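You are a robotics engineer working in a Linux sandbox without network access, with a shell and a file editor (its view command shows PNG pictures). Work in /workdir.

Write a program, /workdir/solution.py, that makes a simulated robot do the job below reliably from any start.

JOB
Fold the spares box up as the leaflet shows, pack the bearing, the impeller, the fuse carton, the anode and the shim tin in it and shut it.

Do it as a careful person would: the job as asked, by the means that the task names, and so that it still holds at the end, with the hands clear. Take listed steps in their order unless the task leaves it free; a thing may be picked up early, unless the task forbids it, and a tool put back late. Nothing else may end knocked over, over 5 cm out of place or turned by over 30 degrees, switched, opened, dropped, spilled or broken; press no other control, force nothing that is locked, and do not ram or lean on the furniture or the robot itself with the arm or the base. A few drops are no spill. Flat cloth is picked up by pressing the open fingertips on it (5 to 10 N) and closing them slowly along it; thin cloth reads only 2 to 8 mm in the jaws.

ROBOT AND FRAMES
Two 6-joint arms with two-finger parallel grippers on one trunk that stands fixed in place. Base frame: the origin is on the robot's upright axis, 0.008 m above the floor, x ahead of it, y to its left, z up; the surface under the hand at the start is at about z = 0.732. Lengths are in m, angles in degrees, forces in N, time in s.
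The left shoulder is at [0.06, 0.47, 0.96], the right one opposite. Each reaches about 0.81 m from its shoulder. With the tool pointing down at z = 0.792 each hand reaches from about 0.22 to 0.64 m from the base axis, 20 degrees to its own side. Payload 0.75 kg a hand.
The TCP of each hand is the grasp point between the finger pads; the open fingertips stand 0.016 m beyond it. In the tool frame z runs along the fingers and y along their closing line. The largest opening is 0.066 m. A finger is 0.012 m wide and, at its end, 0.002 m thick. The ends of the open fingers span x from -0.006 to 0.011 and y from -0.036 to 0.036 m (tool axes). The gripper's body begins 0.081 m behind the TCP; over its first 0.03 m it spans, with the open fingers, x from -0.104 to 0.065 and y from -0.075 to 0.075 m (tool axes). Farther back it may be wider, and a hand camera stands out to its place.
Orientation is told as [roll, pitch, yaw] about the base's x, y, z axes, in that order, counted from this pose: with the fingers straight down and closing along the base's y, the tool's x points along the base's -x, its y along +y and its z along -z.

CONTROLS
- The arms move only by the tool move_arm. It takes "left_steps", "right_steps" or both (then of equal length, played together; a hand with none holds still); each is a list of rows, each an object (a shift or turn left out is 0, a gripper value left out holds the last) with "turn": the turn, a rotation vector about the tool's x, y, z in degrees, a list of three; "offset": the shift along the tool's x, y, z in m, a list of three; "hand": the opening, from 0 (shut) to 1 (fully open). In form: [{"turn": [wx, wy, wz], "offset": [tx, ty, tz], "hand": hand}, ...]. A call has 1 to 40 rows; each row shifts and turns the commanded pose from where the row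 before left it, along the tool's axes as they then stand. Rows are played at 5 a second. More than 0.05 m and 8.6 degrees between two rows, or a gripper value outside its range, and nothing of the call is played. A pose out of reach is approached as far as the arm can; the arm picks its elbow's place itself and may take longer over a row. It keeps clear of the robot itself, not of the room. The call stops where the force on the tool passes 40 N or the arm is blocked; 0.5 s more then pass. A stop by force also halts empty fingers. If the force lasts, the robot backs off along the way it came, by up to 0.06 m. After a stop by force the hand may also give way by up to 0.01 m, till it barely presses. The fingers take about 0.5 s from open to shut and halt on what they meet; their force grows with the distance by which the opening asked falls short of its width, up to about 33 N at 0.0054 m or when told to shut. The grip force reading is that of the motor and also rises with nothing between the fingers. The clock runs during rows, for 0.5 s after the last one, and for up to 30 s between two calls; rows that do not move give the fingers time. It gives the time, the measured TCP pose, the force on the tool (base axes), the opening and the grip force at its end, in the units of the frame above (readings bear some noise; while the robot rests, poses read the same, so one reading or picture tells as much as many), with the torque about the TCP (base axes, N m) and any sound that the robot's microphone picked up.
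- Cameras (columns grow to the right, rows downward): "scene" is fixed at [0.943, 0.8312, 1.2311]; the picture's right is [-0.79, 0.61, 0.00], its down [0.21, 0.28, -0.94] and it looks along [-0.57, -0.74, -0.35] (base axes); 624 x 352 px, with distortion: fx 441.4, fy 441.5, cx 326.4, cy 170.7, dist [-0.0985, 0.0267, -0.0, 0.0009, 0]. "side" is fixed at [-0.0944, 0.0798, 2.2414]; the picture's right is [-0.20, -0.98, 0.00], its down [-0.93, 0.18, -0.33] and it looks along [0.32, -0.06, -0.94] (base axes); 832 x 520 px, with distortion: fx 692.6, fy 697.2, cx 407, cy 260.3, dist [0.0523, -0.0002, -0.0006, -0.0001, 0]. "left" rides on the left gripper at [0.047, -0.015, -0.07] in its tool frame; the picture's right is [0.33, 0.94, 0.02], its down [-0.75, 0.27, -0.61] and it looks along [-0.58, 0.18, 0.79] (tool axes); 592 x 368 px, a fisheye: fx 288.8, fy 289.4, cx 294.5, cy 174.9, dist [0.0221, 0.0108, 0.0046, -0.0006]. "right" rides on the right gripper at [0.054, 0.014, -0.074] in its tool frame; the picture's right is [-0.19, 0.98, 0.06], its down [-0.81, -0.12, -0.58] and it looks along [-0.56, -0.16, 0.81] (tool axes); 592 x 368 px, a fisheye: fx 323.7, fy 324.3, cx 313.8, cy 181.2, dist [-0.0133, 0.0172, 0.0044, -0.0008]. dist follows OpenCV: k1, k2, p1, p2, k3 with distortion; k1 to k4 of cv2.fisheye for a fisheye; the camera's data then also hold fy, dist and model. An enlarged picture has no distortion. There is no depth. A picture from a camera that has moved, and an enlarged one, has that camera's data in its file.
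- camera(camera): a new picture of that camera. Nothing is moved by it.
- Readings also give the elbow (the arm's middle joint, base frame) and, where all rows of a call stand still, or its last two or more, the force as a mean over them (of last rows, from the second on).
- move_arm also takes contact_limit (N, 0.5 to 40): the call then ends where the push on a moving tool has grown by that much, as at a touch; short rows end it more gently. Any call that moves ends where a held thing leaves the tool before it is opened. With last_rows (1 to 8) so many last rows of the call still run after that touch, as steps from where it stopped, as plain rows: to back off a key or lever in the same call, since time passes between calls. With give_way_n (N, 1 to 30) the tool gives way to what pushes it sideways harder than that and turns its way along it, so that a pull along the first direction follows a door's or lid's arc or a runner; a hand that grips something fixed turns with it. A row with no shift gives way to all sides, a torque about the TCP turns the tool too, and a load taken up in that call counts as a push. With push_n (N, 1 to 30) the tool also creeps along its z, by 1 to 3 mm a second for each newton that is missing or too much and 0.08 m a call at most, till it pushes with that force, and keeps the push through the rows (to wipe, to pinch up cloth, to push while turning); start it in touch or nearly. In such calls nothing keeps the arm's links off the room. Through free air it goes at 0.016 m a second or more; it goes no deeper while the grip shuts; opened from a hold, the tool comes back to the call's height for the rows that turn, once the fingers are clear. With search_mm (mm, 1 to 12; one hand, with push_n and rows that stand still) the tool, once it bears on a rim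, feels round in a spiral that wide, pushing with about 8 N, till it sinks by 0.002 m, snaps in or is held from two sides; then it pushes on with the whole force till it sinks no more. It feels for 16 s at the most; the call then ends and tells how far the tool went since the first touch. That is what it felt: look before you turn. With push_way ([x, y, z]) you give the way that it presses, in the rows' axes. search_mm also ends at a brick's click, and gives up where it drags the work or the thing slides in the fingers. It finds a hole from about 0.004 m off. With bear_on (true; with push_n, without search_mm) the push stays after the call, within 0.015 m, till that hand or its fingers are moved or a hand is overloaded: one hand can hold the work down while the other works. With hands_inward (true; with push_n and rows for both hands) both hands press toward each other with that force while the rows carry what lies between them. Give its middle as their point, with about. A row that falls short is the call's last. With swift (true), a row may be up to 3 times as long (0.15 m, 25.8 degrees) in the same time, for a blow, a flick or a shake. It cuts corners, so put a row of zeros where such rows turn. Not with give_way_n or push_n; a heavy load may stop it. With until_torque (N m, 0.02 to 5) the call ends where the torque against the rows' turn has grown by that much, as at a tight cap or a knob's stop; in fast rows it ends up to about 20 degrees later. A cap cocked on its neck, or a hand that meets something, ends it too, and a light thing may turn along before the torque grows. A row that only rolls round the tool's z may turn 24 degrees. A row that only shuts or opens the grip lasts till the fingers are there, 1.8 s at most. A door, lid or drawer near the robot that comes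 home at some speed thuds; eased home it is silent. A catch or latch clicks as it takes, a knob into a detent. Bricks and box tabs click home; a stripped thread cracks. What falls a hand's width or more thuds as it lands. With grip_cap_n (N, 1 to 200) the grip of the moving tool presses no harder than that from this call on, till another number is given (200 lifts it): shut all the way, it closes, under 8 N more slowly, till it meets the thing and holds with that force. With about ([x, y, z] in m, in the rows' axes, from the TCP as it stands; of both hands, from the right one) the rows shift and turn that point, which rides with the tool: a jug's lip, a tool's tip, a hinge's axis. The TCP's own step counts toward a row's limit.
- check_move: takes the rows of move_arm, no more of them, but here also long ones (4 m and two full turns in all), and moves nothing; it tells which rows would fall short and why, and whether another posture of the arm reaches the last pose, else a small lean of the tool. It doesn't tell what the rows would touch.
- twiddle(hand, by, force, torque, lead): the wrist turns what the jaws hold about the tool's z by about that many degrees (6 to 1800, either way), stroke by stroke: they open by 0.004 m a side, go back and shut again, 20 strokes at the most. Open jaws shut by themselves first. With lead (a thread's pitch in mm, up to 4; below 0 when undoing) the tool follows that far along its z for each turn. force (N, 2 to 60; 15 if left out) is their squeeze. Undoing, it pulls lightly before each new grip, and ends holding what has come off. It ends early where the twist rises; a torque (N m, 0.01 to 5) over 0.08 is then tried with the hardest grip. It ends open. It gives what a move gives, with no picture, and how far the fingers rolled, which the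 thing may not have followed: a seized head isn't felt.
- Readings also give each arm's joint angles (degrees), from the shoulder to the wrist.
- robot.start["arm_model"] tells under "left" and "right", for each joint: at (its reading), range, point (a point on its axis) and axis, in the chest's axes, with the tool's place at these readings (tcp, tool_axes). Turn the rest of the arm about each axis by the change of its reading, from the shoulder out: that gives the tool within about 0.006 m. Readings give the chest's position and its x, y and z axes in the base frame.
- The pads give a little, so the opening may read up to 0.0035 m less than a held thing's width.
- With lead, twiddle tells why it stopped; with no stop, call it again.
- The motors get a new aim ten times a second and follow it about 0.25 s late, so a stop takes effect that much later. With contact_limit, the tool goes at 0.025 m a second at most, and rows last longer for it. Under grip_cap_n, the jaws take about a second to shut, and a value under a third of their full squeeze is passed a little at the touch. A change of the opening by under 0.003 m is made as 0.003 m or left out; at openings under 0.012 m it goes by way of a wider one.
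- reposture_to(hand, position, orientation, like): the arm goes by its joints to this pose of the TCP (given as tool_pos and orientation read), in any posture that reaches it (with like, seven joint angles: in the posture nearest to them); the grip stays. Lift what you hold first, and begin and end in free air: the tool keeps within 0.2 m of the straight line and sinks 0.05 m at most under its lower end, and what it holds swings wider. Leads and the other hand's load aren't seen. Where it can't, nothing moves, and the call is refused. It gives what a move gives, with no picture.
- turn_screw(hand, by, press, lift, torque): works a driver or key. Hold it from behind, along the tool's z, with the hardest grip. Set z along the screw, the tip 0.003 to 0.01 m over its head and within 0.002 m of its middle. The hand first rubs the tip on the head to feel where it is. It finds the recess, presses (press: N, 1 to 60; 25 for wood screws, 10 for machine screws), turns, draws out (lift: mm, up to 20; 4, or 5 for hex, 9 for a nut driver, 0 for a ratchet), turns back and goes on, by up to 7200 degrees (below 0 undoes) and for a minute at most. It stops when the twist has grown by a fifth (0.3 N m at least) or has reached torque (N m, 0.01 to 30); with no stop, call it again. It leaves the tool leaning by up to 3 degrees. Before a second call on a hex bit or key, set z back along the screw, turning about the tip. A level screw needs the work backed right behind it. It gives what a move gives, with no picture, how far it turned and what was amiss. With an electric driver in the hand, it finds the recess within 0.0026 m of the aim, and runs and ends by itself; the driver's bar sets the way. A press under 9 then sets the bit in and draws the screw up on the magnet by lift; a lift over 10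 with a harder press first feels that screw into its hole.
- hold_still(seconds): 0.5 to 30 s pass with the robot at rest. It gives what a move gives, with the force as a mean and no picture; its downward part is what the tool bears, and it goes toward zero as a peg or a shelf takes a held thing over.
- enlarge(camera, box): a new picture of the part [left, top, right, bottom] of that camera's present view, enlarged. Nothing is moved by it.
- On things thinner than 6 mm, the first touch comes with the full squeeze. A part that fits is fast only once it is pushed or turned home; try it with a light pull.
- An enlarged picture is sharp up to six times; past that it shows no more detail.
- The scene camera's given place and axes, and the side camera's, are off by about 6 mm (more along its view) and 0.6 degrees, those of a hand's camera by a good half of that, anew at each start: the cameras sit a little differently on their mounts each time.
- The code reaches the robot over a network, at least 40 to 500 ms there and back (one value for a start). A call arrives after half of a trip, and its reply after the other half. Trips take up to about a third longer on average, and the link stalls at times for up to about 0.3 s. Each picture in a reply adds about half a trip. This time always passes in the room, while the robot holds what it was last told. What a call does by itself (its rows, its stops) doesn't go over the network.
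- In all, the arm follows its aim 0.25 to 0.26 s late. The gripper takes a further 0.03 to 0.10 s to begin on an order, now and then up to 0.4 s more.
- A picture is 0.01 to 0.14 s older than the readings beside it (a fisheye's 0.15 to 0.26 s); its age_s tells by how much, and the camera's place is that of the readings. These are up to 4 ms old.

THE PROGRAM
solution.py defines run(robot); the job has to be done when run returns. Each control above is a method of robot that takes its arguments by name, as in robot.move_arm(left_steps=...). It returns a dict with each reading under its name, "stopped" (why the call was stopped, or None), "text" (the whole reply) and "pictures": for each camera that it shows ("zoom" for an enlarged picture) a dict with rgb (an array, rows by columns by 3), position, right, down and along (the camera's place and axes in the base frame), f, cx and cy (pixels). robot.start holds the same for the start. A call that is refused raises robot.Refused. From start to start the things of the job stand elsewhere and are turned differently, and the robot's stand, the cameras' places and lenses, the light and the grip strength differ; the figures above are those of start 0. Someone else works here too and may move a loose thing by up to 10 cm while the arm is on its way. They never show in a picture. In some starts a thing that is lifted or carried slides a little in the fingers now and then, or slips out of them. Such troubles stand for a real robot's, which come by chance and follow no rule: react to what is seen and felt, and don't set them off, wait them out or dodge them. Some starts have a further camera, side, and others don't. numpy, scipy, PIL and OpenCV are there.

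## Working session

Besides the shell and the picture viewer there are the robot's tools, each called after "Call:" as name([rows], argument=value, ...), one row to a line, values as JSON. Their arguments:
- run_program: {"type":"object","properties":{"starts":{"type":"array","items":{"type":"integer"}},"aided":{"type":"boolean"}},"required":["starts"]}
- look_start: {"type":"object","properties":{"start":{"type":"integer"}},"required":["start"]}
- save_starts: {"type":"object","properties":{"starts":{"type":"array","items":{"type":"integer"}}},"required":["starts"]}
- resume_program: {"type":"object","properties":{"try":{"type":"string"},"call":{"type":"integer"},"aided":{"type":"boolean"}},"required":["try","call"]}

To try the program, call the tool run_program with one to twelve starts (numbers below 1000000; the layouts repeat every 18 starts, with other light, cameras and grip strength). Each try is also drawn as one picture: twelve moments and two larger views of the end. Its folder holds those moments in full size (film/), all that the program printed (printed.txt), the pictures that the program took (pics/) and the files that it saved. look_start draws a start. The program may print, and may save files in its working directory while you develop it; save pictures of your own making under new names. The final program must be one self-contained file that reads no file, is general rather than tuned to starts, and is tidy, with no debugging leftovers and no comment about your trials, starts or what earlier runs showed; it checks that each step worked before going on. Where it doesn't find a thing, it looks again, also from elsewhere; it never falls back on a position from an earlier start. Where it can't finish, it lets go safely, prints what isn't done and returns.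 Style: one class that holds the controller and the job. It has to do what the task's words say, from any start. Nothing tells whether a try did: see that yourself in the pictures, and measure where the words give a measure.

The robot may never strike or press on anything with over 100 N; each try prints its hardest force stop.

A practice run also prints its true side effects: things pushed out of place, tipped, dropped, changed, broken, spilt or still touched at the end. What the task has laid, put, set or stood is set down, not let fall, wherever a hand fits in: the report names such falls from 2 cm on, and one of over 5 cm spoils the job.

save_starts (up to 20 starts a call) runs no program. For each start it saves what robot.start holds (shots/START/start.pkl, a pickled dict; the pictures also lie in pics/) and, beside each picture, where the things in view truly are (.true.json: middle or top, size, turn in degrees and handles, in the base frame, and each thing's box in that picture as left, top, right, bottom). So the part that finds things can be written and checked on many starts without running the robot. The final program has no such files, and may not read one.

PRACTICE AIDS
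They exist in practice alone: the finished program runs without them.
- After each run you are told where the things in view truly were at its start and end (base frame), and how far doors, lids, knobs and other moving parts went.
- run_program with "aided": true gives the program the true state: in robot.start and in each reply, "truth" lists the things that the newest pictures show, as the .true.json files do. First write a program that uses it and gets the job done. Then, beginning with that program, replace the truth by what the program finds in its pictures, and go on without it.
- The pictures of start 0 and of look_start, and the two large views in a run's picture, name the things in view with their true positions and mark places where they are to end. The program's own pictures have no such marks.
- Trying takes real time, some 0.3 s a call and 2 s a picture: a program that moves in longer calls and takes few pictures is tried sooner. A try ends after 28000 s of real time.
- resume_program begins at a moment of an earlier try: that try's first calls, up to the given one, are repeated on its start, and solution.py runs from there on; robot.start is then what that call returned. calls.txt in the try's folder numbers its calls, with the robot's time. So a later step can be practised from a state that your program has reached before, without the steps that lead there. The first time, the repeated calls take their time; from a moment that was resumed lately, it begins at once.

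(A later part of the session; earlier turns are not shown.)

Call:
run_program(starts=[37,41,43,45,50,53,36,38,42,52,51,44], aided=true)

```text
start 37: the program ran to its end; ended at 1833 s after 601 calls; force stops 1, the hardest at 40 N; side effects: none; picture: runs/072_start37/film.png
truly, at the start (base frame, m): spares box middle [0.324, -0.109, 0.733], turned 26.0 degrees; bearing middle [0.451, -0.32, 0.742], turned -23.0 degrees; spares box inside top [0.323, -0.107, 0.735], turned 26.0 degrees; impeller middle [0.601, -0.328, 0.742], turned 121.0 degrees; fuse carton middle [0.415, 0.225, 0.742], turned -125.0 degrees; anode middle [0.569, 0.244, 0.741], turned 123.0 degrees; shim tin middle [0.487, -0.412, 0.742], turned -52.0 degrees; spares box right back ear middle [0.387, 0.039, 0.733], turned to 0.0 degrees (shut 90.0, open 0.0); spares box back wall middle [0.278, -0.013, 0.733], turned to -0.0 degrees (shut 90.0, open 0.0); spares box right lid wing middle [0.333, 0.129, 0.733], turned to 0.0 degrees (shut 90.0, open 0.0); spares box right side middle [0.433, -0.056, 0.733], turned to 0.0 degrees (shut 90.0, open 0.0); spares box lid middle [0.234, 0.078, 0.733], turned to -0.0 degrees (shut 90.0, open 0.0); spares box inner wall middle [0.394, -0.254, 0.733], turned to -0.0 degrees (shut 90.0, open 0.0); spares box wall top middle [0.382, -0.23, 0.733], turned to -0.0 degrees (shut 90.0, open 0.0); spares box front wall middle [0.37, -0.205, 0.733], turned to -0.0 degrees (shut 90.0, open 0.0); spares box left back ear middle [0.169, -0.066, 0.733], turned to 0.0 degrees (shut 90.0, open 0.0)
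truly, at the end (base frame, m): spares box middle [0.377, -0.093, 0.733], turned 2.0 degrees; bearing middle [0.326, -0.13, 0.745], turned -28.0 degrees; spares box inside top [0.377, -0.091, 0.735], turned 2.0 degrees; impeller middle [0.326, -0.059, 0.745], turned 166.0 degrees; fuse carton middle [0.424, -0.058, 0.745], turned -58.0 degrees; anode middle [0.377, -0.092, 0.744], turned 122.0 degrees; shim tin middle [0.429, -0.126, 0.745], turned -42.0 degrees; spares box wall top middle [0.38, -0.171, 0.782], turned to 89.2 degrees (shut 90.0, open 0.0); spares box left front ear middle [0.313, -0.173, 0.758], turned to 89.6 degrees (shut 90.0, open 0.0); spares box front wall middle [0.38, -0.174, 0.758], turned to 89.5 degrees (shut 90.0, open 0.0); spares box inner wall middle [0.38, -0.168, 0.758], turned to 91.3 degrees (shut 90.0, open 0.0); spares box lid flap middle [0.38, -0.163, 0.759], turned to 84.5 degrees (shut 90.0, open 0.0); spares box right front ear middle [0.447, -0.168, 0.757], turned to 89.6 degrees (shut 90.0, open 0.0); spares box left side middle [0.281, -0.096, 0.758], turned to 90.0 degrees (shut 90.0, open 0.0); spares box lid middle [0.377, -0.085, 0.78], turned to 93.7 degrees (shut 90.0, open 0.0); spares box left lid wing middle [0.286, -0.092, 0.762], turned to 93.5 degrees (shut 90.0, open 0.0)
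truly, parts that move: spares box right back ear turns from 90 (shut) to 0 (open) degrees: 0 at the start, -9 to 172 on the way, 89.5 at the end; spares box back wall turns from 90 (shut) to 0 (open) degrees: -0 at the start, -0.1 to 90.7 on the way, 87.5 at the end; spares box right lid wing turns from 90 (shut) to 0 (open) degrees: 0 at the start, -0.4 to 172 on the way, 95.2 at the end; spares box right side turns from 90 (shut) to 0 (open) degrees: 0 at the start, 0 to 138.9 on the way, 90.7 at the end; spares box lid turns from 90 (shut) to 0 (open) degrees: -0 at the start, -2.6 to 93.8 on the way, 93.7 at the end; spares box inner wall turns from 90 (shut) to 0 (open) degrees: -0 at the start, -1 to 114.9 on the way, 91.3 at the end; spares box wall top turns from 90 (shut) to 0 (open) degrees: -0 at the start, -0 to 97.7 on the way, 89.2 at the end; spares box front wall turns from 90 (shut) to 0 (open) degrees: -0 at the start, -0.1 to 91.3 on the way, 89.5 at the end
1 stopped in row 1 (right hand): the force on t
DONE

start 41: the program ran to its end; ended at 1710 s after 609 calls; force stops 0; side effects: none; picture: runs/072_start41/film.png
truly, at the start (base frame, m): spares box middle [0.363, -0.234, 0.734], turned 7.0 degrees; bearing middle [0.649, -0.39, 0.742], turned 46.0 degrees; spares box inside top [0.363, -0.232, 0.735], turned 7.0 degrees; impeller middle [0.48, 0.186, 0.743], turned -111.0 degrees; fuse carton middle [0.401, 0.303, 0.742], turned 103.0 degrees; anode middle [0.519, -0.41, 0.742], turned -55.0 degrees; shim tin middle [0.447, -0.489, 0.742], turned 22.0 degrees; spares box lid flap middle [0.326, 0.068, 0.734], turned to 0.0 degrees (shut 90.0, open 0.0); spares box inner wall middle [0.383, -0.394, 0.734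], turned to -0.0 degrees (shut 90.0, open 0.0); spares box lid middle [0.338, -0.028, 0.734], turned to 0.0 degrees (shut 90.0, open 0.0); spares box wall top middle [0.38, -0.367, 0.734], turned to -0.0 degrees (shut 90.0, open 0.0); spares box front wall middle [0.376, -0.339, 0.734], turned to -0.0 degrees (shut 90.0, open 0.0); spares box right lid wing middle [0.447, -0.011, 0.734], turned to 0.0 degrees (shut 90.0, open 0.0); spares box right front ear middle [0.496, -0.326, 0.734], turned to -0.0 degrees (shut 90.0, open 0.0); spares box left lid wing middle [0.227, -0.039, 0.734], turned to 0.0 degrees (shut 90.0, open 0.0); spares box back wall middle [0.35, -0.128, 0.734], turned to -0.0 degrees (shut 90.0, open 0.0)
truly, at the end (base frame, m): spares box middle [0.341, -0.114, 0.734], turned -10.0 degrees; bearing middle [0.286, -0.136, 0.745], turned -145.0 degrees; spares box inside top [0.341, -0.112, 0.735], turned -10.0 degrees; impeller middle [0.301, -0.073, 0.746], turned 95.0 degrees; fuse carton middle [0.34, -0.114, 0.745], turned -70.0 degrees; anode middle [0.385, -0.155, 0.745], turned -55.0 degrees; shim tin middle [0.396, -0.088, 0.745], turned -145.0 degrees; spares box wall top middle [0.327, -0.191, 0.783], turned to 90.5 degrees (shut 90.0, open 0.0); spares box front wall middle [0.326, -0.194, 0.758], turned to 89.5 degrees (shut 90.0, open 0.0); spares box inner wall middle [0.327, -0.188, 0.759], turned to 90.1 degrees (shut 90.0, open 0.0); spares box lid flap middle [0.328, -0.183, 0.761], turned to 85.1 degrees (shut 90.0, open 0.0); spares box right front ear middle [0.393, -0.203, 0.758], turned to 89.6 degrees (shut 90.0, open 0.0); spares box left front ear middle [0.261, -0.179, 0.758], turned to 89.6 degrees (shut 90.0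, open 0.0); spares box lid middle [0.342, -0.107, 0.782], turned to 93.2 degrees (shut 90.0, open 0.0); spares box right lid wing middle [0.431, -0.126, 0.763], turned to 93.0 degrees (shut 90.0, open 0.0); spares box right side middle [0.435, -0.131, 0.758], turned to 90.5 degrees (shut 90.0, open 0.0)
truly, parts that move: spares box lid flap turns from 90 (shut) to 0 (open) degrees: 0 at the start, -15 to 108.5 on the way, 85.1 at the end; spares box inner wall turns from 90 (shut) to 0 (open) degrees: -0 at the start, -0.4 to 110.5 on the way, 90.1 at the end; spares box lid turns from 90 (shut) to 0 (open) degrees: 0 at the start, -4.2 to 93.2 on the way, 93.2 at the end; spares box wall top turns from 90 (shut) to 0 (open) degrees: -0 at the start, -0 to 98.2 on the way, 90.5 at the end; spares box front wall turns from 90 (shut) to 0 (open) degrees: -0 at the start, -0.1 to 91.3 on the way, 89.5 at the end; spares box right lid wing turns from 90 (shut) to 0 (open) degrees: 0 at the start, 0 to 172 on the way, 93 at the end; spares box right front ear turns from 90 (shut) to 0 (open) degrees: -0 at the start, -12.3 to 172 on the way, 89.6 at the end; spares box left lid wing turns from 90 (shut) to 0 (open) degrees: 0 at the start, -0.2 to 172 on the way, 92.3 at the end
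DONE

start 43: the program ran to its end; ended at 1797 s after 636 calls; force stops 0; side effects: none; picture: runs/072_start43/film.png
truly, at the start (base frame, m): spares box middle [0.342, -0.163, 0.744], turned 1.0 degrees; bearing middle [0.292, 0.259, 0.752], turned -64.0 degrees; spares box inside top [0.342, -0.161, 0.745], turned 1.0 degrees; impeller middle [0.545, 0.281, 0.753], turned -51.0 degrees; fuse carton middle [0.301, -0.493, 0.752], turned -4.0 degrees; anode middle [0.406, -0.549, 0.752], turned -177.0 degrees; shim tin middle [0.391, -0.405, 0.752], turned 110.0 degrees; spares box back wall middle [0.339, -0.057, 0.744], turned to -0.0 degrees (shut 90.0, open 0.0); spares box left back ear middle [0.218, -0.06, 0.744], turned to 0.0 degrees (shut 90.0, open 0.0); spares box lid middle [0.337, 0.044, 0.744], turned to 0.0 degrees (shut 90.0, open 0.0); spares box left lid wing middle [0.226, 0.045, 0.744], turned to 0.0 degrees (shut 90.0, open 0.0); spares box inner wall middle [0.346, -0.324, 0.744], turned to -0.0 degrees (shut 90.0, open 0.0); spares box wall top middle [0.346, -0.297, 0.744], turned to -0.0 degrees (shut 90.0, open 0.0); spares box left side middle [0.221, -0.166, 0.744], turned to 0.0 degrees (shut 90.0, open 0.0); spares box front wall middle [0.345, -0.269, 0.744], turned to -0.0 degrees (shut 90.0, open 0.0); spares box right back ear middle [0.46, -0.054, 0.744], turned to 0.0 degrees (shut 90.0, open 0.0)
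truly, at the end (base frame, m): spares box middle [0.356, -0.085, 0.744], turned -1.0 degrees; bearing middle [0.302, -0.049, 0.755], turned 128.0 degrees; spares box inside top [0.356, -0.083, 0.745], turned -1.0 degrees; impeller middle [0.353, -0.087, 0.756], turned 13.0 degrees; fuse carton middle [0.303, -0.117, 0.755], turned 43.0 degrees; anode middle [0.406, -0.119, 0.755], turned -31.0 degrees; shim tin middle [0.406, -0.053, 0.755], turned 45.0 degrees; spares box wall top middle [0.354, -0.163, 0.793], turned to 87.4 degrees (shut 90.0, open 0.0); spares box left front ear middle [0.287, -0.162, 0.769], turned to 89.6 degrees (shut 90.0, open 0.0); spares box front wall middle [0.354, -0.167, 0.768], turned to 89.5 degrees (shut 90.0, open 0.0); spares box inner wall middle [0.354, -0.16, 0.769], turned to 93.1 degrees (shut 90.0, open 0.0); spares box lid flap middle [0.354, -0.156, 0.772], turned to 85.6 degrees (shut 90.0, open 0.0); spares box right front ear middle [0.421, -0.165, 0.768], turned to 89.7 degrees (shut 90.0, open 0.0); spares box lid middle [0.356, -0.078, 0.792], turned to 92.7 degrees (shut 90.0, open 0.0); spares box left lid wing middle [0.265, -0.079, 0.773], turned to 93.1 degrees (shut 90.0, open 0.0); spares box left side middle [0.259, -0.082, 0.768], turned to 89.2 degrees (shut 90.0, open 0.0)
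truly, parts that move: spares box back wall turns from 90 (shut) to 0 (open) degrees: -0 at the start, -0.2 to 90.9 on the way, 87.5 at the end; spares box left back ear turns from 90 (shut) to 0 (open) degrees: 0 at the start, -15.7 to 172 on the way, 89.6 at the end; spares box lid turns from 90 (shut) to 0 (open) degrees: 0 at the start, -1.4 to 92.8 on the way, 92.7 at the end; spares box left lid wing turns from 90 (shut) to 0 (open) degrees: 0 at the start, -1.3 to 172 on the way, 93.1 at the end; spares box inner wall turns from 90 (shut) to 0 (open) degrees: -0 at the start, -1.3 to 110.3 on the way, 93.1 at the end; spares box wall top turns from 90 (shut) to 0 (open) degrees: -0 at the start, -0 to 97.4 on the way, 87.4 at the end; spares box left side turns from 90 (shut) to 0 (open) degrees: 0 at the start, 0 to 141.9 on the way, 89.2 at the end; spares box front wall turns from 90 (shut) to 0 (open) degrees: -0 at the start, -0.3 to 91.4 on the way, 89.5 at the end
DONE

start 45: the program ran to its end; ended at 1718 s after 650 calls; force stops 1, the hardest at 40 N; side effects: none; picture: runs/072_start45/film.png
truly, at the start (base frame, m): spares box middle [0.381, -0.103, 0.743], turned 21.0 degrees; bearing middle [0.384, -0.399, 0.752], turned 77.0 degrees; spares box inside top [0.38, -0.101, 0.744], turned 21.0 degrees; impeller middle [0.495, -0.364, 0.752], turned 123.0 degrees; fuse carton middle [0.675, -0.428, 0.751], turned -122.0 degrees; anode middle [0.54, 0.221, 0.751], turned 127.0 degrees; shim tin middle [0.339, 0.292, 0.752], turned -120.0 degrees; spares box back wall middle [0.343, -0.003, 0.743], turned to -0.0 degrees (shut 90.0, open 0.0); spares box lid middle [0.308, 0.091, 0.743], turned to 0.0 degrees (shut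 90.0, open 0.0); spares box right back ear middle [0.457, 0.039, 0.743], turned to 0.0 degrees (shut 90.0, open 0.0); spares box right lid wing middle [0.411, 0.133, 0.743], turned to 0.0 degrees (shut 90.0, open 0.0); spares box left back ear middle [0.23, -0.046, 0.743], turned to 0.0 degrees (shut 90.0, open 0.0); spares box left lid wing middle [0.203, 0.055, 0.743], turned to 0.0 degrees (shut 90.0, open 0.0); spares box lid flap middle [0.274, 0.182, 0.743], turned to 0.0 degrees (shut 90.0, open 0.0); spares box inner wall middle [0.438, -0.254, 0.743], turned to -0.0 degrees (shut 90.0, open 0.0); spares box wall top middle [0.428, -0.228, 0.743], turned to -0.0 degrees (shut 90.0, open 0.0)
truly, at the end (base frame, m): spares box middle [0.363, -0.107, 0.743], turned -2.0 degrees; bearing middle [0.31, -0.139, 0.755], turned 70.0 degrees; spares box inside top [0.363, -0.105, 0.744], turned -2.0 degrees; impeller middle [0.36, -0.109, 0.755], turned 104.0 degrees; fuse carton middle [0.314, -0.071, 0.754], turned -47.0 degrees; anode middle [0.415, -0.081, 0.754], turned 118.0 degrees; shim tin middle [0.413, -0.144, 0.755], turned 131.0 degrees; spares box wall top middle [0.361, -0.185, 0.792], turned to 89.4 degrees (shut 90.0, open 0.0); spares box front wall middle [0.361, -0.188, 0.768], turned to 89.5 degrees (shut 90.0, open 0.0); spares box left front ear middle [0.294, -0.183, 0.767], turned to 89.6 degrees (shut 90.0, open 0.0); spares box inner wall middle [0.361, -0.182, 0.768], turned to 91.1 degrees (shut 90.0, open 0.0); spares box lid flap middle [0.361, -0.177, 0.769], turned to 84.6 degrees (shut 90.0, open 0.0); spares box right front ear middle [0.428, -0.187, 0.767], turned to 89.6 degrees (shut 90.0, open 0.0); spares box lid middle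 [0.363, -0.099, 0.79], turned to 93.7 degrees (shut 90.0, open 0.0); spares box left side middle [0.267, -0.104, 0.768], turned to 90.9 degrees (shut 90.0, open 0.0); spares box left lid wing middle [0.273, -0.1, 0.772], turned to 95.2 degrees (shut 90.0, open 0.0)
truly, parts that move: spares box back wall turns from 90 (shut) to 0 (open) degrees: -0 at the start, -0 to 90.7 on the way, 87.5 at the end; spares box lid turns from 90 (shut) to 0 (open) degrees: 0 at the start, -3.8 to 93.7 on the way, 93.7 at the end; spares box right back ear turns from 90 (shut) to 0 (open) degrees: 0 at the start, -7.1 to 172 on the way, 89.5 at the end; spares box right lid wing turns from 90 (shut) to 0 (open) degrees: 0 at the start, -0.2 to 172 on the way, 93.7 at the end; spares box left back ear turns from 90 (shut) to 0 (open) degrees: 0 at the start, -43.2 to 172 on the way, 89.5 at the end; spares box left lid wing turns from 90 (shut) to 0 (open) degrees: 0 at the start, -0.5 to 172 on the way, 95.2 at the end; spares box lid flap turns from 90 (shut) to 0 (open) degrees: 0 at the start, -20.6 to 102.4 on the way, 84.6 at the end; spares box inner wall turns from 90 (shut) to 0 (open) degrees: -0 at the start, -0.8 to 110.3 on the way, 91.1 at the end
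3 stopped in row 15 (left hand): the force on t
DONE

start 50: the program ran to its end; ended at 1963 s after 668 calls; force stops 1, the hardest at 40 N; side effects: none; picture: runs/072_start50/film.png
truly, at the start (base frame, m): spares box middle [0.351, -0.215, 0.748], turned 31.0 degrees; bearing middle [0.356, 0.142, 0.757], turned 124.0 degrees; spares box inside top [0.35, -0.213, 0.749], turned 31.0 degrees; impeller middle [0.533, -0.561, 0.757], turned 11.0 degrees; fuse carton middle [0.428, -0.506, 0.756], turned -129.0 degrees; anode middle [0.505, -0.468, 0.756], turned -39.0 degrees; shim tin middle [0.299, 0.193, 0.756], turned -72.0 degrees; spares box lid middle [0.245, -0.037, 0.748], turned to -0.0 degrees (shut 90.0, open 0.0); spares box back wall middle [0.297, -0.123, 0.748], turned to -0.0 degrees (shut 90.0, open 0.0); spares box right lid wing middle [0.339, 0.023, 0.748], turned to 0.0 degrees (shut 90.0, open 0.0); spares box left front ear middle [0.302, -0.369, 0.748], turned to -0.0 degrees (shut 90.0, open 0.0); spares box right back ear middle [0.401, -0.062, 0.748], turned to 0.0 degrees (shut 90.0, open 0.0); spares box lid flap middle [0.196, 0.046, 0.748], turned to 0.0 degrees (shut 90.0, open 0.0); spares box left lid wing middle [0.148, -0.091, 0.748], turned to 0.0 degrees (shut 90.0, open 0.0); spares box front wall middle [0.405, -0.306, 0.748], turned to -0.0 degrees (shut 90.0, open 0.0); spares box wall top middle [0.419, -0.33, 0.748], turned to -0.0 degrees (shut 90.0, open 0.0)
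truly, at the end (base frame, m): spares box middle [0.371, -0.106, 0.748], turned 2.0 degrees; bearing middle [0.324, -0.074, 0.76], turned 97.0 degrees; spares box inside top [0.371, -0.105, 0.749], turned 2.0 degrees; impeller middle [0.321, -0.139, 0.76], turned 14.0 degrees; fuse carton middle [0.368, -0.109, 0.759], turned -175.0 degrees; anode middle [0.423, -0.139, 0.759], turned -41.0 degrees; shim tin middle [0.424, -0.079, 0.759], turned 31.0 degrees; spares box wall top middle [0.373, -0.185, 0.797], turned to 89.7 degrees (shut 90.0, open 0.0); spares box left front ear middle [0.306, -0.187, 0.773], turned to 89.6 degrees (shut 90.0, open 0.0); spares box front wall middle [0.373, -0.188, 0.772], turned to 89.5 degrees (shut 90.0, open 0.0); spares box inner wall middle [0.373, -0.182, 0.773], turned to 90.8 degrees (shut 90.0, open 0.0); spares box lid flap middle [0.373, -0.177, 0.775], turned to 85.0 degrees (shut 90.0, open 0.0); spares box right front ear middle [0.441, -0.183, 0.773], turned to 89.6 degrees (shut 90.0, open 0.0); spares box lid middle [0.371, -0.099, 0.796], turned to 93.2 degrees (shut 90.0, open 0.0); spares box left lid wing middle [0.28, -0.105, 0.777], turned to 93.5 degrees (shut 90.0, open 0.0); spares box left side middle [0.274, -0.109, 0.772], turned to 89.3 degrees (shut 90.0, open 0.0)
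truly, parts that move: spares box lid turns from 90 (shut) to 0 (open) degrees: -0 at the start, -1.7 to 93.3 on the way, 93.2 at the end; spares box back wall turns from 90 (shut) to 0 (open) degrees: -0 at the start, -0.5 to 90.7 on the way, 87.5 at the end; spares box right lid wing turns from 90 (shut) to 0 (open) degrees: 0 at the start, -0.2 to 172 on the way, 93.3 at the end; spares box left front ear turns from 90 (shut) to 0 (open) degrees: -0 at the start, -42.5 to 172 on the way, 89.6 at the end; spares box right back ear turns from 90 (shut) to 0 (open) degrees: 0 at the start, -6.1 to 172 on the way, 89.5 at the end; spares box lid flap turns from 90 (shut) to 0 (open) degrees: 0 at the start, -19 to 99.6 on the way, 85 at the end; spares box left lid wing turns from 90 (shut) to 0 (open) degrees: 0 at the start, 0 to 172 on the way, 93.5 at the end; spares box front wall turns from 90 (shut) to 0 (open) degrees: -0 at the start, -0.1 to 91.4 on the way, 89.5 at the end
1 the right hand does not reach
2 stopped in row 10 (right hand): the force on 
DONE

start 53: the program ran to its end; ended at 1781 s after 647 calls; force stops 2, the hardest at 40 N; side effects: none; picture: runs/072_start53/film.png
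truly, at the start (base frame, m): spares box middle [0.376, -0.005, 0.732], turned 34.0 degrees; bearing middle [0.573, -0.204, 0.741], turned -115.0 degrees; spares box inside top [0.375, -0.004, 0.734], turned 34.0 degrees; impeller middle [0.519, -0.247, 0.741], turned 106.0 degrees; fuse carton middle [0.298, 0.371, 0.741], turned 139.0 degrees; anode middle [0.687, -0.178, 0.74], turned 86.0 degrees; shim tin middle [0.43, 0.346, 0.741], turned 0.0 degrees; spares box left front ear middle [0.337, -0.162, 0.732], turned to -0.0 degrees (shut 90.0, open 0.0); spares box back wall middle [0.316, 0.083, 0.732], turned to -0.0 degrees (shut 90.0, open 0.0); spares box lid middle [0.259, 0.166, 0.732], turned to 0.0 degrees (shut 90.0, open 0.0); spares box left side middle [0.276, -0.073, 0.732], turned to 0.0 degrees (shut 90.0, open 0.0); spares box right lid wing middle [0.349, 0.231, 0.732], turned to 0.0 degrees (shut 90.0, open 0.0); spares box right back ear middle [0.416, 0.15, 0.732], turned to 0.0 degrees (shut 90.0, open 0.0); spares box front wall middle [0.436, -0.093, 0.732], turned to -0.0 degrees (shut 90.0, open 0.0); spares box wall top middle [0.452, -0.116, 0.732], turned to -0.0 degrees (shut 90.0, open 0.0); spares box inner wall middle [0.467, -0.139, 0.732], turned to -0.0 degrees (shut 90.0, open 0.0)
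truly, at the end (base frame, m): spares box middle [0.378, -0.031, 0.732], turned 5.0 degrees; bearing middle [0.333, -0.069, 0.744], turned 63.0 degrees; spares box inside top [0.378, -0.029, 0.734], turned 5.0 degrees; impeller middle [0.319, 0.006, 0.744], turned 56.0 degrees; fuse carton middle [0.424, 0.005, 0.744], turned -55.0 degrees; anode middle [0.379, -0.03, 0.743], turned 106.0 degrees; shim tin middle [0.43, -0.061, 0.744], turned 63.0 degrees; spares box wall top middle [0.385, -0.109, 0.781], turned to 90.1 degrees (shut 90.0, open 0.0); spares box left front ear middle [0.318, -0.115, 0.757], turned to 89.6 degrees (shut 90.0, open 0.0); spares box front wall middle [0.385, -0.112, 0.757], turned to 89.5 degrees (shut 90.0, open 0.0); spares box inner wall middle [0.385, -0.106, 0.757], turned to 90.4 degrees (shut 90.0, open 0.0); spares box lid flap middle [0.384, -0.101, 0.757], turned to 84.3 degrees (shut 90.0, open 0.0); spares box right front ear middle [0.452, -0.103, 0.757], turned to 89.6 degrees (shut 90.0, open 0.0); spares box back wall middle [0.371, 0.052, 0.757], turned to 87.6 degrees (shut 90.0, open 0.0); spares box left back ear middle [0.303, 0.041, 0.756], turned to 90.6 degrees (shut 90.0, open 0.0)
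truly, parts that move: spares box left front ear turns from 90 (shut) to 0 (open) degrees: -0 at the start, -29.4 to 172 on the way, 89.6 at the end; spares box back wall turns from 90 (shut) to 0 (open) degrees: -0 at the start, -0 to 91 on the way, 87.6 at the end; spares box lid turns from 90 (shut) to 0 (open) degrees: 0 at the start, -2.5 to 93.9 on the way, 93.9 at the end; spares box left side turns from 90 (shut) to 0 (open) degrees: 0 at the start, 0 to 147.4 on the way, 90.6 at the end; spares box right lid wing turns from 90 (shut) to 0 (open) degrees: 0 at the start, 0 to 172 on the way, 91.4 at the end; spares box right back ear turns from 90 (shut) to 0 (open) degrees: 0 at the start, -8.4 to 172 on the way, 90.4 at the end; spares box front wall turns from 90 (shut) to 0 (open) degrees: -0 at the start, -1.9 to 91.4 on the way, 89.5 at the end; spares box wall top turns from 90 (shut) to 0 (open) degrees: -0 at the start, -0.1 to 97.8 on the way, 90.1 at the end
1 stopped in row 1 (left hand): the force on th
1 stopped in row 1 (left hand): the force on th
DONE

start 36: the program ran to its end; ended at 1636 s after 584 calls; force stops 0; side effects: none; picture: runs/072_start36/film.png
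truly, at the start (base frame, m): spares box middle [0.324, -0.24, 0.751], turned 0.0 degrees; bearing middle [0.648, 0.09, 0.759], turned 98.0 degrees; spares box inside top [0.324, -0.239, 0.752], turned 0.0 degrees; impeller middle [0.565, -0.542, 0.76], turned -150.0 degrees; fuse carton middle [0.34, -0.56, 0.759], turned -85.0 degrees; anode middle [0.478, -0.434, 0.759], turned 122.0 degrees; shim tin middle [0.453, 0.301, 0.759], turned -106.0 degrees; spares box inner wall middle [0.325, -0.402, 0.751], turned to -0.0 degrees (shut 90.0, open 0.0); spares box wall top middle [0.325, -0.375, 0.751], turned to -0.0 degrees (shut 90.0, open 0.0); spares box front wall middle [0.325, -0.347, 0.751], turned to -0.0 degrees (shut 90.0, open 0.0); spares box right front ear middle [0.446, -0.347, 0.751], turned to -0.0 degrees (shut 90.0, open 0.0); spares box left front ear middle [0.204, -0.349, 0.751], turned to -0.0 degrees (shut 90.0, open 0.0); spares box right side middle [0.445, -0.24, 0.751], turned to 0.0 degrees (shut 90.0, open 0.0); spares box left side middle [0.203, -0.241, 0.751], turned to 0.0 degrees (shut 90.0, open 0.0); leaflet middle [0.601, -0.191, 0.882], turned -96.0 degrees; spares box back wall middle [0.323, -0.134, 0.751], turned to -0.0 degrees (shut 90.0, open 0.0)
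truly, at the end (base frame, m): spares box middle [0.397, -0.057, 0.751], turned 3.0 degrees; bearing middle [0.402, -0.058, 0.762], turned 49.0 degrees; spares box inside top [0.397, -0.056, 0.752], turned 3.0 degrees; impeller middle [0.347, -0.092, 0.763], turned -160.0 degrees; fuse carton middle [0.342, -0.021, 0.762], turned 154.0 degrees; anode middle [0.45, -0.084, 0.762], turned -26.0 degrees; shim tin middle [0.445, -0.017, 0.762], turned -72.0 degrees; spares box wall top middle [0.402, -0.136, 0.8], turned to 90.1 degrees (shut 90.0, open 0.0); spares box left front ear middle [0.335, -0.14, 0.776], turned to 89.6 degrees (shut 90.0, open 0.0); spares box front wall middle [0.402, -0.139, 0.775], turned to 89.5 degrees (shut 90.0, open 0.0); spares box inner wall middle [0.402, -0.133, 0.776], turned to 90.4 degrees (shut 90.0, open 0.0); spares box lid flap middle [0.402, -0.128, 0.779], turned to 85.4 degrees (shut 90.0, open 0.0); spares box right front ear middle [0.469, -0.132, 0.775], turned to 89.6 degrees (shut 90.0, open 0.0); leaflet middle [0.602, -0.191, 0.882], turned -96.0 degrees; spares box left side middle [0.301, -0.063, 0.775], turned to 89.3 degrees (shut 90.0, open 0.0); spares box left lid wing middle [0.306, -0.059, 0.78], turned to 92.6 degrees (shut 90.0, open 0.0)
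truly, parts that move: spares box inner wall turns from 90 (shut) to 0 (open) degrees: -0 at the start, -1.3 to 110.2 on the way, 90.4 at the end; spares box wall top turns from 90 (shut) to 0 (open) degrees: -0 at the start, -0 to 97.5 on the way, 90.1 at the end; spares box front wall turns from 90 (shut) to 0 (open) degrees: -0 at the start, -0.1 to 91.4 on the way, 89.5 at the end; spares box right front ear turns from 90 (shut) to 0 (open) degrees: -0 at the start, -3.3 to 172 on the way, 89.6 at the end; spares box left front ear turns from 90 (shut) to 0 (open) degrees: -0 at the start, -7.7 to 172 on the way, 89.6 at the end; spares box right side turns from 90 (shut) to 0 (open) degrees: 0 at the start, 0 to 136.2 on the way, 89.9 at the end; spares box left side turns from 90 (shut) to 0 (open) degrees: 0 at the start, 0 to 138.3 on the way, 89.3 at the end; spares box back wall turns from 90 (shut) to 0 (open) degrees: -0 at the start, -0.2 to 90.7 on the way, 87.5 at the end
DONE

start 38: the program ran to its end; ended at 2259 s after 722 calls; force stops 1, the hardest at 40 N; side effects: none; picture: runs/072_start38/film.png
truly, at the start (base frame, m): spares box middle [0.394, -0.063, 0.744], turned 30.0 degrees; bearing middle [0.489, 0.363, 0.753], turned 147.0 degrees; spares box inside top [0.393, -0.061, 0.745], turned 30.0 degrees; impeller middle [0.22, 0.459, 0.753], turned 40.0 degrees; fuse carton middle [0.537, -0.313, 0.752], turned -31.0 degrees; anode middle [0.707, -0.218, 0.752], turned -60.0 degrees; shim tin middle [0.672, -0.361, 0.753], turned 136.0 degrees; spares box lid middle [0.291, 0.117, 0.744], turned to 0.0 degrees (shut 90.0, open 0.0); spares box right lid wing middle [0.386, 0.175, 0.744], turned to 0.0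 degrees (shut 90.0, open 0.0); spares box back wall middle [0.341, 0.03, 0.744], turned to -0.0 degrees (shut 90.0, open 0.0); spares box lid flap middle [0.244, 0.201, 0.744], turned to 0.0 degrees (shut 90.0, open 0.0); spares box right back ear middle [0.447, 0.089, 0.744], turned to 0.0 degrees (shut 90.0, open 0.0); spares box left lid wing middle [0.193, 0.065, 0.744], turned to 0.0 degrees (shut 90.0, open 0.0); spares box left back ear middle [0.236, -0.031, 0.744], turned to 0.0 degrees (shut 90.0, open 0.0); spares box right side middle [0.499, -0.003, 0.744], turned to 0.0 degrees (shut 90.0, open 0.0); spares box left side middle [0.289, -0.123, 0.744], turned to 0.0 degrees (shut 90.0, open 0.0)
truly, at the end (base frame, m): spares box middle [0.426, -0.073, 0.744], turned 10.0 degrees; bearing middle [0.375, -0.05, 0.756], turned -135.0 degrees; spares box inside top [0.426, -0.072, 0.745], turned 10.0 degrees; impeller middle [0.468, -0.037, 0.756], turned 145.0 degrees; fuse carton middle [0.381, -0.109, 0.755], turned -139.0 degrees; anode middle [0.428, -0.069, 0.755], turned -78.0 degrees; shim tin middle [0.486, -0.096, 0.756], turned 157.0 degrees; spares box left front ear middle [0.374, -0.162, 0.769], turned to 89.6 degrees (shut 90.0, open 0.0); spares box wall top middle [0.44, -0.151, 0.793], turned to 90.5 degrees (shut 90.0, open 0.0); spares box front wall middle [0.44, -0.154, 0.769], turned to 89.5 degrees (shut 90.0, open 0.0); spares box inner wall middle [0.439, -0.147, 0.769], turned to 90.0 degrees (shut 90.0, open 0.0); spares box lid flap middle [0.439, -0.143, 0.766], turned to 83.3 degrees (shut 90.0, open 0.0); spares box left side middle [0.331, -0.091, 0.769], turned to 89.7 degrees (shut 90.0, open 0.0); spares box left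 lid wing middle [0.336, -0.085, 0.771], turned to 93.0 degrees (shut 90.0, open 0.0); spares box right front ear middle [0.506, -0.139, 0.768], turned to 89.6 degrees (shut 90.0, open 0.0); spares box lid middle [0.425, -0.066, 0.79], turned to 94.8 degrees (shut 90.0, open 0.0)
truly, parts that move: spares box lid turns from 90 (shut) to 0 (open) degrees: 0 at the start, -1.5 to 94.9 on the way, 94.8 at the end; spares box right lid wing turns from 90 (shut) to 0 (open) degrees: 0 at the start, 0 to 172 on the way, 94 at the end; spares box back wall turns from 90 (shut) to 0 (open) degrees: -0 at the start, -0.3 to 90.8 on the way, 87.6 at the end; spares box lid flap turns from 90 (shut) to 0 (open) degrees: 0 at the start, -18.2 to 102.4 on the way, 83.3 at the end; spares box right back ear turns from 90 (shut) to 0 (open) degrees: 0 at the start, -13.3 to 172 on the way, 89.5 at the end; spares box left lid wing turns from 90 (shut) to 0 (open) degrees: 0 at the start, -0.2 to 172 on the way, 93 at the end; spares box left back ear turns from 90 (shut) to 0 (open) degrees: 0 at the start, -34.2 to 172 on the way, 89.7 at the end; spares box right side turns from 90 (shut) to 0 (open) degrees: 0 at the start, 0 to 141 on the way, 90.6 at the end
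0 stopped in row 6 (right hand): the force on t
16 the fuse carton is not in the jaws
19 the front wall was not pressed home
DONE

start 42: the program ran to its end; ended at 2041 s after 774 calls; force stops 2, the hardest at 41 N; side effects: none; picture: runs/072_start42/film.png
truly, at the start (base frame, m): spares box middle [0.365, -0.108, 0.75], turned 14.0 degrees; bearing middle [0.356, -0.343, 0.759], turned -179.0 degrees; spares box inside top [0.364, -0.106, 0.752], turned 14.0 degrees; impeller middle [0.464, 0.384, 0.759], turned -5.0 degrees; fuse carton middle [0.506, -0.291, 0.759], turned 50.0 degrees; anode middle [0.505, -0.368, 0.758], turned -78.0 degrees; shim tin middle [0.583, 0.241, 0.759], turned 171.0 degrees; spares box inner wall middle [0.403, -0.265, 0.75], turned to -0.0 degrees (shut 90.0, open 0.0); spares box wall top middle [0.397, -0.238, 0.75], turned to -0.0 degrees (shut 90.0, open 0.0); spares box front wall middle [0.39, -0.211, 0.75], turned to -0.0 degrees (shut 90.0, open 0.0); spares box right front ear middle [0.508, -0.183, 0.75], turned to -0.0 degrees (shut 90.0, open 0.0); spares box left front ear middle [0.273, -0.241, 0.75], turned to -0.0 degrees (shut 90.0, open 0.0); spares box lid middle [0.315, 0.093, 0.75], turned to 0.0 degrees (shut 90.0, open 0.0); spares box left lid wing middle [0.207, 0.07, 0.75], turned to 0.0 degrees (shut 90.0, open 0.0); spares box back wall middle [0.339, -0.005, 0.75], turned to -0.0 degrees (shut 90.0, open 0.0); spares box left back ear middle [0.222, -0.034, 0.75], turned to 0.0 degrees (shut 90.0, open 0.0)
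truly, at the end (base frame, m): spares box middle [0.395, -0.058, 0.75], turned 1.0 degrees; bearing middle [0.346, -0.093, 0.762], turned 149.0 degrees; spares box inside top [0.395, -0.056, 0.752], turned 1.0 degrees; impeller middle [0.341, -0.023, 0.762], turned -75.0 degrees; fuse carton middle [0.395, -0.06, 0.762], turned 4.0 degrees; anode middle [0.448, -0.09, 0.761], turned -41.0 degrees; shim tin middle [0.446, -0.025, 0.762], turned 107.0 degrees; spares box wall top middle [0.397, -0.136, 0.799], turned to 89.3 degrees (shut 90.0, open 0.0); spares box left front ear middle [0.33, -0.138, 0.775], turned to 89.6 degrees (shut 90.0, open 0.0); spares box front wall middle [0.397, -0.14, 0.775], turned to 89.5 degrees (shut 90.0, open 0.0); spares box inner wall middle [0.397, -0.133, 0.775], turned to 91.1 degrees (shut 90.0, open 0.0); spares box lid flap middle [0.397, -0.129, 0.777], turned to 85.1 degrees (shut 90.0, open 0.0); spares box right front ear middle [0.465, -0.135, 0.775], turned to 89.6 degrees (shut 90.0, open 0.0); spares box left side middle [0.299, -0.06, 0.775], turned to 89.3 degrees (shut 90.0, open 0.0); spares box left lid wing middle [0.305, -0.056, 0.779], turned to 93.8 degrees (shut 90.0, open 0.0); spares box lid middle [0.395, -0.051, 0.798], turned to 93.3 degrees (shut 90.0, open 0.0)
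truly, parts that move: spares box inner wall turns from 90 (shut) to 0 (open) degrees: -0 at the start, -1.4 to 110.8 on the way, 91.1 at the end; spares box wall top turns from 90 (shut) to 0 (open) degrees: -0 at the start, -1.2 to 96.5 on the way, 89.3 at the end; spares box front wall turns from 90 (shut) to 0 (open) degrees: -0 at the start, -0.1 to 91.4 on the way, 89.5 at the end; spares box right front ear turns from 90 (shut) to 0 (open) degrees: -0 at the start, -8.7 to 172 on the way, 89.6 at the end; spares box left front ear turns from 90 (shut) to 0 (open) degrees: -0 at the start, -31.6 to 172 on the way, 89.6 at the end; spares box lid turns from 90 (shut) to 0 (open) degrees: 0 at the start, -3.5 to 93.3 on the way, 93.3 at the end; spares box left lid wing turns from 90 (shut) to 0 (open) degrees: 0 at the start, -0.3 to 172 on the way, 93.8 at the end; spares box back wall turns from 90 (shut) to 0 (open) degrees: -0 at the start, -0.1 to 90.9 on the way, 87.5 at the end
1 the far side does not come off the top
1 stopped in row 9 (right hand): the force on t
6 the inner wall has not come along
9 stopped in row 15 (right hand): the force on 
DONE

start 52: the program ran to its end; ended at 1700 s after 605 calls; force stops 0; side effects: none; picture: runs/072_start52/film.png
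truly, at the start (base frame, m): spares box middle [0.354, -0.115, 0.744], turned 5.0 degrees; bearing middle [0.54, 0.195, 0.753], turned -22.0 degrees; spares box inside top [0.354, -0.114, 0.746], turned 5.0 degrees; impeller middle [0.467, 0.23, 0.753], turned -46.0 degrees; fuse carton middle [0.499, -0.383, 0.753], turned 74.0 degrees; anode middle [0.281, -0.393, 0.752], turned 18.0 degrees; shim tin middle [0.639, -0.432, 0.753], turned 173.0 degrees; spares box lid middle [0.336, 0.091, 0.744], turned to 0.0 degrees (shut 90.0, open 0.0); spares box inner wall middle [0.369, -0.276, 0.744], turned to -0.0 degrees (shut 90.0, open 0.0); spares box back wall middle [0.345, -0.01, 0.744], turned to -0.0 degrees (shut 90.0, open 0.0); spares box wall top middle [0.366, -0.249, 0.744], turned to -0.0 degrees (shut 90.0, open 0.0); spares box right lid wing middle [0.446, 0.104, 0.744], turned to 0.0 degrees (shut 90.0, open 0.0); spares box lid flap middle [0.327, 0.187, 0.744], turned to 0.0 degrees (shut 90.0, open 0.0); spares box front wall middle [0.364, -0.221, 0.744], turned to -0.0 degrees (shut 90.0, open 0.0); spares box left lid wing middle [0.225, 0.084, 0.744], turned to 0.0 degrees (shut 90.0, open 0.0); spares box right back ear middle [0.465, 0.001, 0.744], turned to 0.0 degrees (shut 90.0, open 0.0)
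truly, at the end (base frame, m): spares box middle [0.345, -0.126, 0.744], turned -6.0 degrees; bearing middle [0.298, -0.082, 0.756], turned -60.0 degrees; spares box inside top [0.345, -0.124, 0.746], turned -6.0 degrees; impeller middle [0.345, -0.129, 0.756], turned 17.0 degrees; fuse carton middle [0.288, -0.155, 0.756], turned 38.0 degrees; anode middle [0.389, -0.165, 0.755], turned 128.0 degrees; shim tin middle [0.399, -0.098, 0.756], turned -103.0 degrees; spares box wall top middle [0.336, -0.204, 0.793], turned to 89.2 degrees (shut 90.0, open 0.0); spares box front wall middle [0.336, -0.207, 0.769], turned to 89.5 degrees (shut 90.0, open 0.0); spares box inner wall middle [0.337, -0.2, 0.769], turned to 91.2 degrees (shut 90.0, open 0.0); spares box lid flap middle [0.337, -0.196, 0.772], turned to 85.3 degrees (shut 90.0, open 0.0); spares box left front ear middle [0.269, -0.196, 0.769], turned to 89.6 degrees (shut 90.0, open 0.0); spares box right front ear middle [0.403, -0.211, 0.768], turned to 89.6 degrees (shut 90.0, open 0.0); spares box lid middle [0.346, -0.119, 0.793], turned to 93.0 degrees (shut 90.0, open 0.0); spares box left lid wing middle [0.255, -0.112, 0.774], turned to 93.0 degrees (shut 90.0, open 0.0); spares box left side middle [0.249, -0.115, 0.769], turned to 89.3 degrees (shut 90.0, open 0.0)
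truly, parts that move: spares box lid turns from 90 (shut) to 0 (open) degrees: 0 at the start, -2.4 to 93.1 on the way, 93 at the end; spares box inner wall turns from 90 (shut) to 0 (open) degrees: -0 at the start, -1.4 to 109.9 on the way, 91.2 at the end; spares box back wall turns from 90 (shut) to 0 (open) degrees: -0 at the start, -0.6 to 90.9 on the way, 87.5 at the end; spares box wall top turns from 90 (shut) to 0 (open) degrees: -0 at the start, -0 to 97.2 on the way, 89.2 at the end; spares box right lid wing turns from 90 (shut) to 0 (open) degrees: 0 at the start, 0 to 172 on the way, 94 at the end; spares box lid flap turns from 90 (shut) to 0 (open) degrees: 0 at the start, -20.9 to 105.6 on the way, 85.3 at the end; spares box front wall turns from 90 (shut) to 0 (open) degrees: -0 at the start, -0.1 to 91.4 on the way, 89.5 at the end; spares box left lid wing turns from 90 (shut) to 0 (open) degrees: 0 at the start, -2.2 to 172 on the way, 93 at the end
DONE

start 51: the program ran to its end; ended at 1599 s after 569 calls; force stops 0; side effects: none; picture: runs/072_start51/film.png
truly, at the start (base frame, m): spares box middle [0.429, -0.098, 0.744], turned 5.0 degrees; bearing middle [0.593, 0.247, 0.753], turned -52.0 degrees; spares box inside top [0.429, -0.096, 0.745], turned 5.0 degrees; impeller middle [0.462, -0.418, 0.753], turned -2.0 degrees; fuse carton middle [0.596, -0.444, 0.752], turned 59.0 degrees; anode middle [0.417, 0.316, 0.752], turned -91.0 degrees; shim tin middle [0.769, -0.365, 0.752], turned 4.0 degrees; spares box inner wall middle [0.443, -0.259, 0.744], turned to -0.0 degrees (shut 90.0, open 0.0); spares box wall top middle [0.441, -0.232, 0.744], turned to -0.0 degrees (shut 90.0, open 0.0); spares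 box front wall middle [0.439, -0.204, 0.744], turned to -0.0 degrees (shut 90.0, open 0.0); spares box left back ear middle [0.299, -0.003, 0.744], turned to 0.0 degrees (shut 90.0, open 0.0); spares box left front ear middle [0.318, -0.216, 0.744], turned to -0.0 degrees (shut 90.0, open 0.0); spares box right front ear middle [0.559, -0.194, 0.744], turned to -0.0 degrees (shut 90.0, open 0.0); spares box left lid wing middle [0.3, 0.102, 0.744], turned to 0.0 degrees (shut 90.0, open 0.0); spares box back wall middle [0.42, 0.008, 0.744], turned to -0.0 degrees (shut 90.0, open 0.0); spares box lid middle [0.411, 0.108, 0.744], turned to 0.0 degrees (shut 90.0, open 0.0)
truly, at the end (base frame, m): spares box middle [0.404, -0.084, 0.744], turned -5.0 degrees; bearing middle [0.359, -0.043, 0.756], turned -32.0 degrees; spares box inside top [0.404, -0.082, 0.745], turned -5.0 degrees; impeller middle [0.353, -0.112, 0.756], turned 10.0 degrees; fuse carton middle [0.401, -0.087, 0.755], turned -5.0 degrees; anode middle [0.457, -0.059, 0.755], turned -81.0 degrees; spares box wall top middle [0.396, -0.162, 0.793], turned to 90.4 degrees (shut 90.0, open 0.0); spares box left front ear middle [0.329, -0.156, 0.769], turned to 89.6 degrees (shut 90.0, open 0.0); spares box front wall middle [0.396, -0.165, 0.769], turned to 89.5 degrees (shut 90.0, open 0.0); spares box inner wall middle [0.397, -0.159, 0.769], turned to 90.1 degrees (shut 90.0, open 0.0); spares box lid flap middle [0.397, -0.154, 0.772], turned to 85.4 degrees (shut 90.0, open 0.0); spares box right front ear middle [0.463, -0.168, 0.768], turned to 89.6 degrees (shut 90.0, open 0.0); spares box lid middle [0.404, -0.077, 0.792], turned to 92.9 degrees (shut 90.0, open 0.0); spares box left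 lid wing middle [0.314, -0.072, 0.774], turned to 93.8 degrees (shut 90.0, open 0.0); spares box left side middle [0.307, -0.075, 0.769], turned to 89.3 degrees (shut 90.0, open 0.0); spares box right lid wing middle [0.495, -0.088, 0.773], turned to 91.8 degrees (shut 90.0, open 0.0)
truly, parts that move: spares box inner wall turns from 90 (shut) to 0 (open) degrees: -0 at the start, -1.3 to 110.7 on the way, 90.1 at the end; spares box wall top turns from 90 (shut) to 0 (open) degrees: -0 at the start, -0 to 97.3 on the way, 90.4 at the end; spares box front wall turns from 90 (shut) to 0 (open) degrees: -0 at the start, -0.1 to 91.3 on the way, 89.5 at the end; spares box left back ear turns from 90 (shut) to 0 (open) degrees: 0 at the start, -47.2 to 172 on the way, 89.4 at the end; spares box left front ear turns from 90 (shut) to 0 (open) degrees: -0 at the start, -47.3 to 172 on the way, 89.6 at the end; spares box right front ear turns from 90 (shut) to 0 (open) degrees: -0 at the start, -8.4 to 172 on the way, 89.6 at the end; spares box left lid wing turns from 90 (shut) to 0 (open) degrees: 0 at the start, -1.4 to 172 on the way, 93.8 at the end; spares box back wall turns from 90 (shut) to 0 (open) degrees: -0 at the start, -0.2 to 90.7 on the way, 87.5 at the end
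DONE

start 44: the program ran to its end; ended at 1727 s after 609 calls; force stops 0; side effects: none; picture: runs/072_start44/film.png
truly, at the start (base frame, m): spares box middle [0.253, -0.146, 0.742], turned -4.0 degrees; bearing middle [0.284, -0.447, 0.751], turned 117.0 degrees; spares box inside top [0.253, -0.144, 0.744], turned -4.0 degrees; impeller middle [0.387, 0.228, 0.751], turned 144.0 degrees; fuse carton middle [0.586, 0.069, 0.751], turned 133.0 degrees; anode middle [0.372, -0.484, 0.75], turned 162.0 degrees; shim tin middle [0.352, -0.605, 0.751], turned -105.0 degrees; spares box back wall middle [0.261, -0.04, 0.742], turned to -0.0 degrees (shut 90.0, open 0.0); spares box right back ear middle [0.381, -0.049, 0.742], turned to 0.0 degrees (shut 90.0, open 0.0); spares box lid middle [0.268, 0.061, 0.742], turned to 0.0 degrees (shut 90.0, open 0.0); spares box right lid wing middle [0.379, 0.056, 0.742], turned to 0.0 degrees (shut 90.0, open 0.0); spares box right side middle [0.374, -0.154, 0.742], turned to 0.0 degrees (shut 90.0, open 0.0); spares box left back ear middle [0.14, -0.032, 0.742], turned to 0.0 degrees (shut 90.0, open 0.0); spares box left lid wing middle [0.158, 0.072, 0.742], turned to 0.0 degrees (shut 90.0, open 0.0); spares box left side middle [0.132, -0.137, 0.742], turned to 0.0 degrees (shut 90.0, open 0.0); spares box lid flap middle [0.275, 0.157, 0.742], turned to 0.0 degrees (shut 90.0, open 0.0)
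truly, at the end (base frame, m): spares box middle [0.343, -0.001, 0.742], turned -6.0 degrees; bearing middle [0.289, -0.031, 0.754], turned 19.0 degrees; spares box inside top [0.343, 0.001, 0.744], turned -6.0 degrees; impeller middle [0.297, 0.037, 0.754], turned -143.0 degrees; fuse carton middle [0.344, -0.001, 0.754], turned 25.0 degrees; anode middle [0.389, -0.039, 0.753], turned -51.0 degrees; shim tin middle [0.397, 0.029, 0.754], turned 72.0 degrees; leaflet middle [0.541, -0.245, 0.874], turned -101.0 degrees; spares box wall top middle [0.335, -0.079, 0.792], turned to 90.2 degrees (shut 90.0, open 0.0); spares box left back ear middle [0.282, 0.084, 0.767], turned to 89.4 degrees (shut 90.0, open 0.0); spares box back wall middle [0.351, 0.081, 0.767], turned to 87.4 degrees (shut 90.0, open 0.0); spares box front wall middle [0.335, -0.082, 0.767], turned to 89.5 degrees (shut 90.0, open 0.0); spares box inner wall middle [0.335, -0.076, 0.767], turned to 90.3 degrees (shut 90.0, open 0.0); spares box lid flap middle [0.336, -0.071, 0.771], turned to 85.6 degrees (shut 90.0, open 0.0); spares box right front ear middle [0.402, -0.085, 0.767], turned to 89.6 degrees (shut 90.0, open 0.0); spares box left front ear middle [0.268, -0.072, 0.767], turned to 89.6 degrees (shut 90.0, open 0.0)
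truly, parts that move: spares box back wall turns from 90 (shut) to 0 (open) degrees: -0 at the start, -0.3 to 90.9 on the way, 87.4 at the end; spares box right back ear turns from 90 (shut) to 0 (open) degrees: 0 at the start, -17.8 to 172 on the way, 89.4 at the end; spares box lid turns from 90 (shut) to 0 (open) degrees: 0 at the start, -1.7 to 92.7 on the way, 92.7 at the end; spares box right lid wing turns from 90 (shut) to 0 (open) degrees: 0 at the start, -0.2 to 172 on the way, 93.3 at the end; spares box right side turns from 90 (shut) to 0 (open) degrees: 0 at the start, 0 to 142.8 on the way, 90.1 at the end; spares box left back ear turns from 90 (shut) to 0 (open) degrees: 0 at the start, -28.7 to 172 on the way, 89.4 at the end; spares box left lid wing turns from 90 (shut) to 0 (open) degrees: 0 at the start, 0 to 172 on the way, 91.5 at the end; spares box left side turns from 90 (shut) to 0 (open) degrees: 0 at the start, 0 to 147.2 on the way, 89.9 at the end
DONE
```

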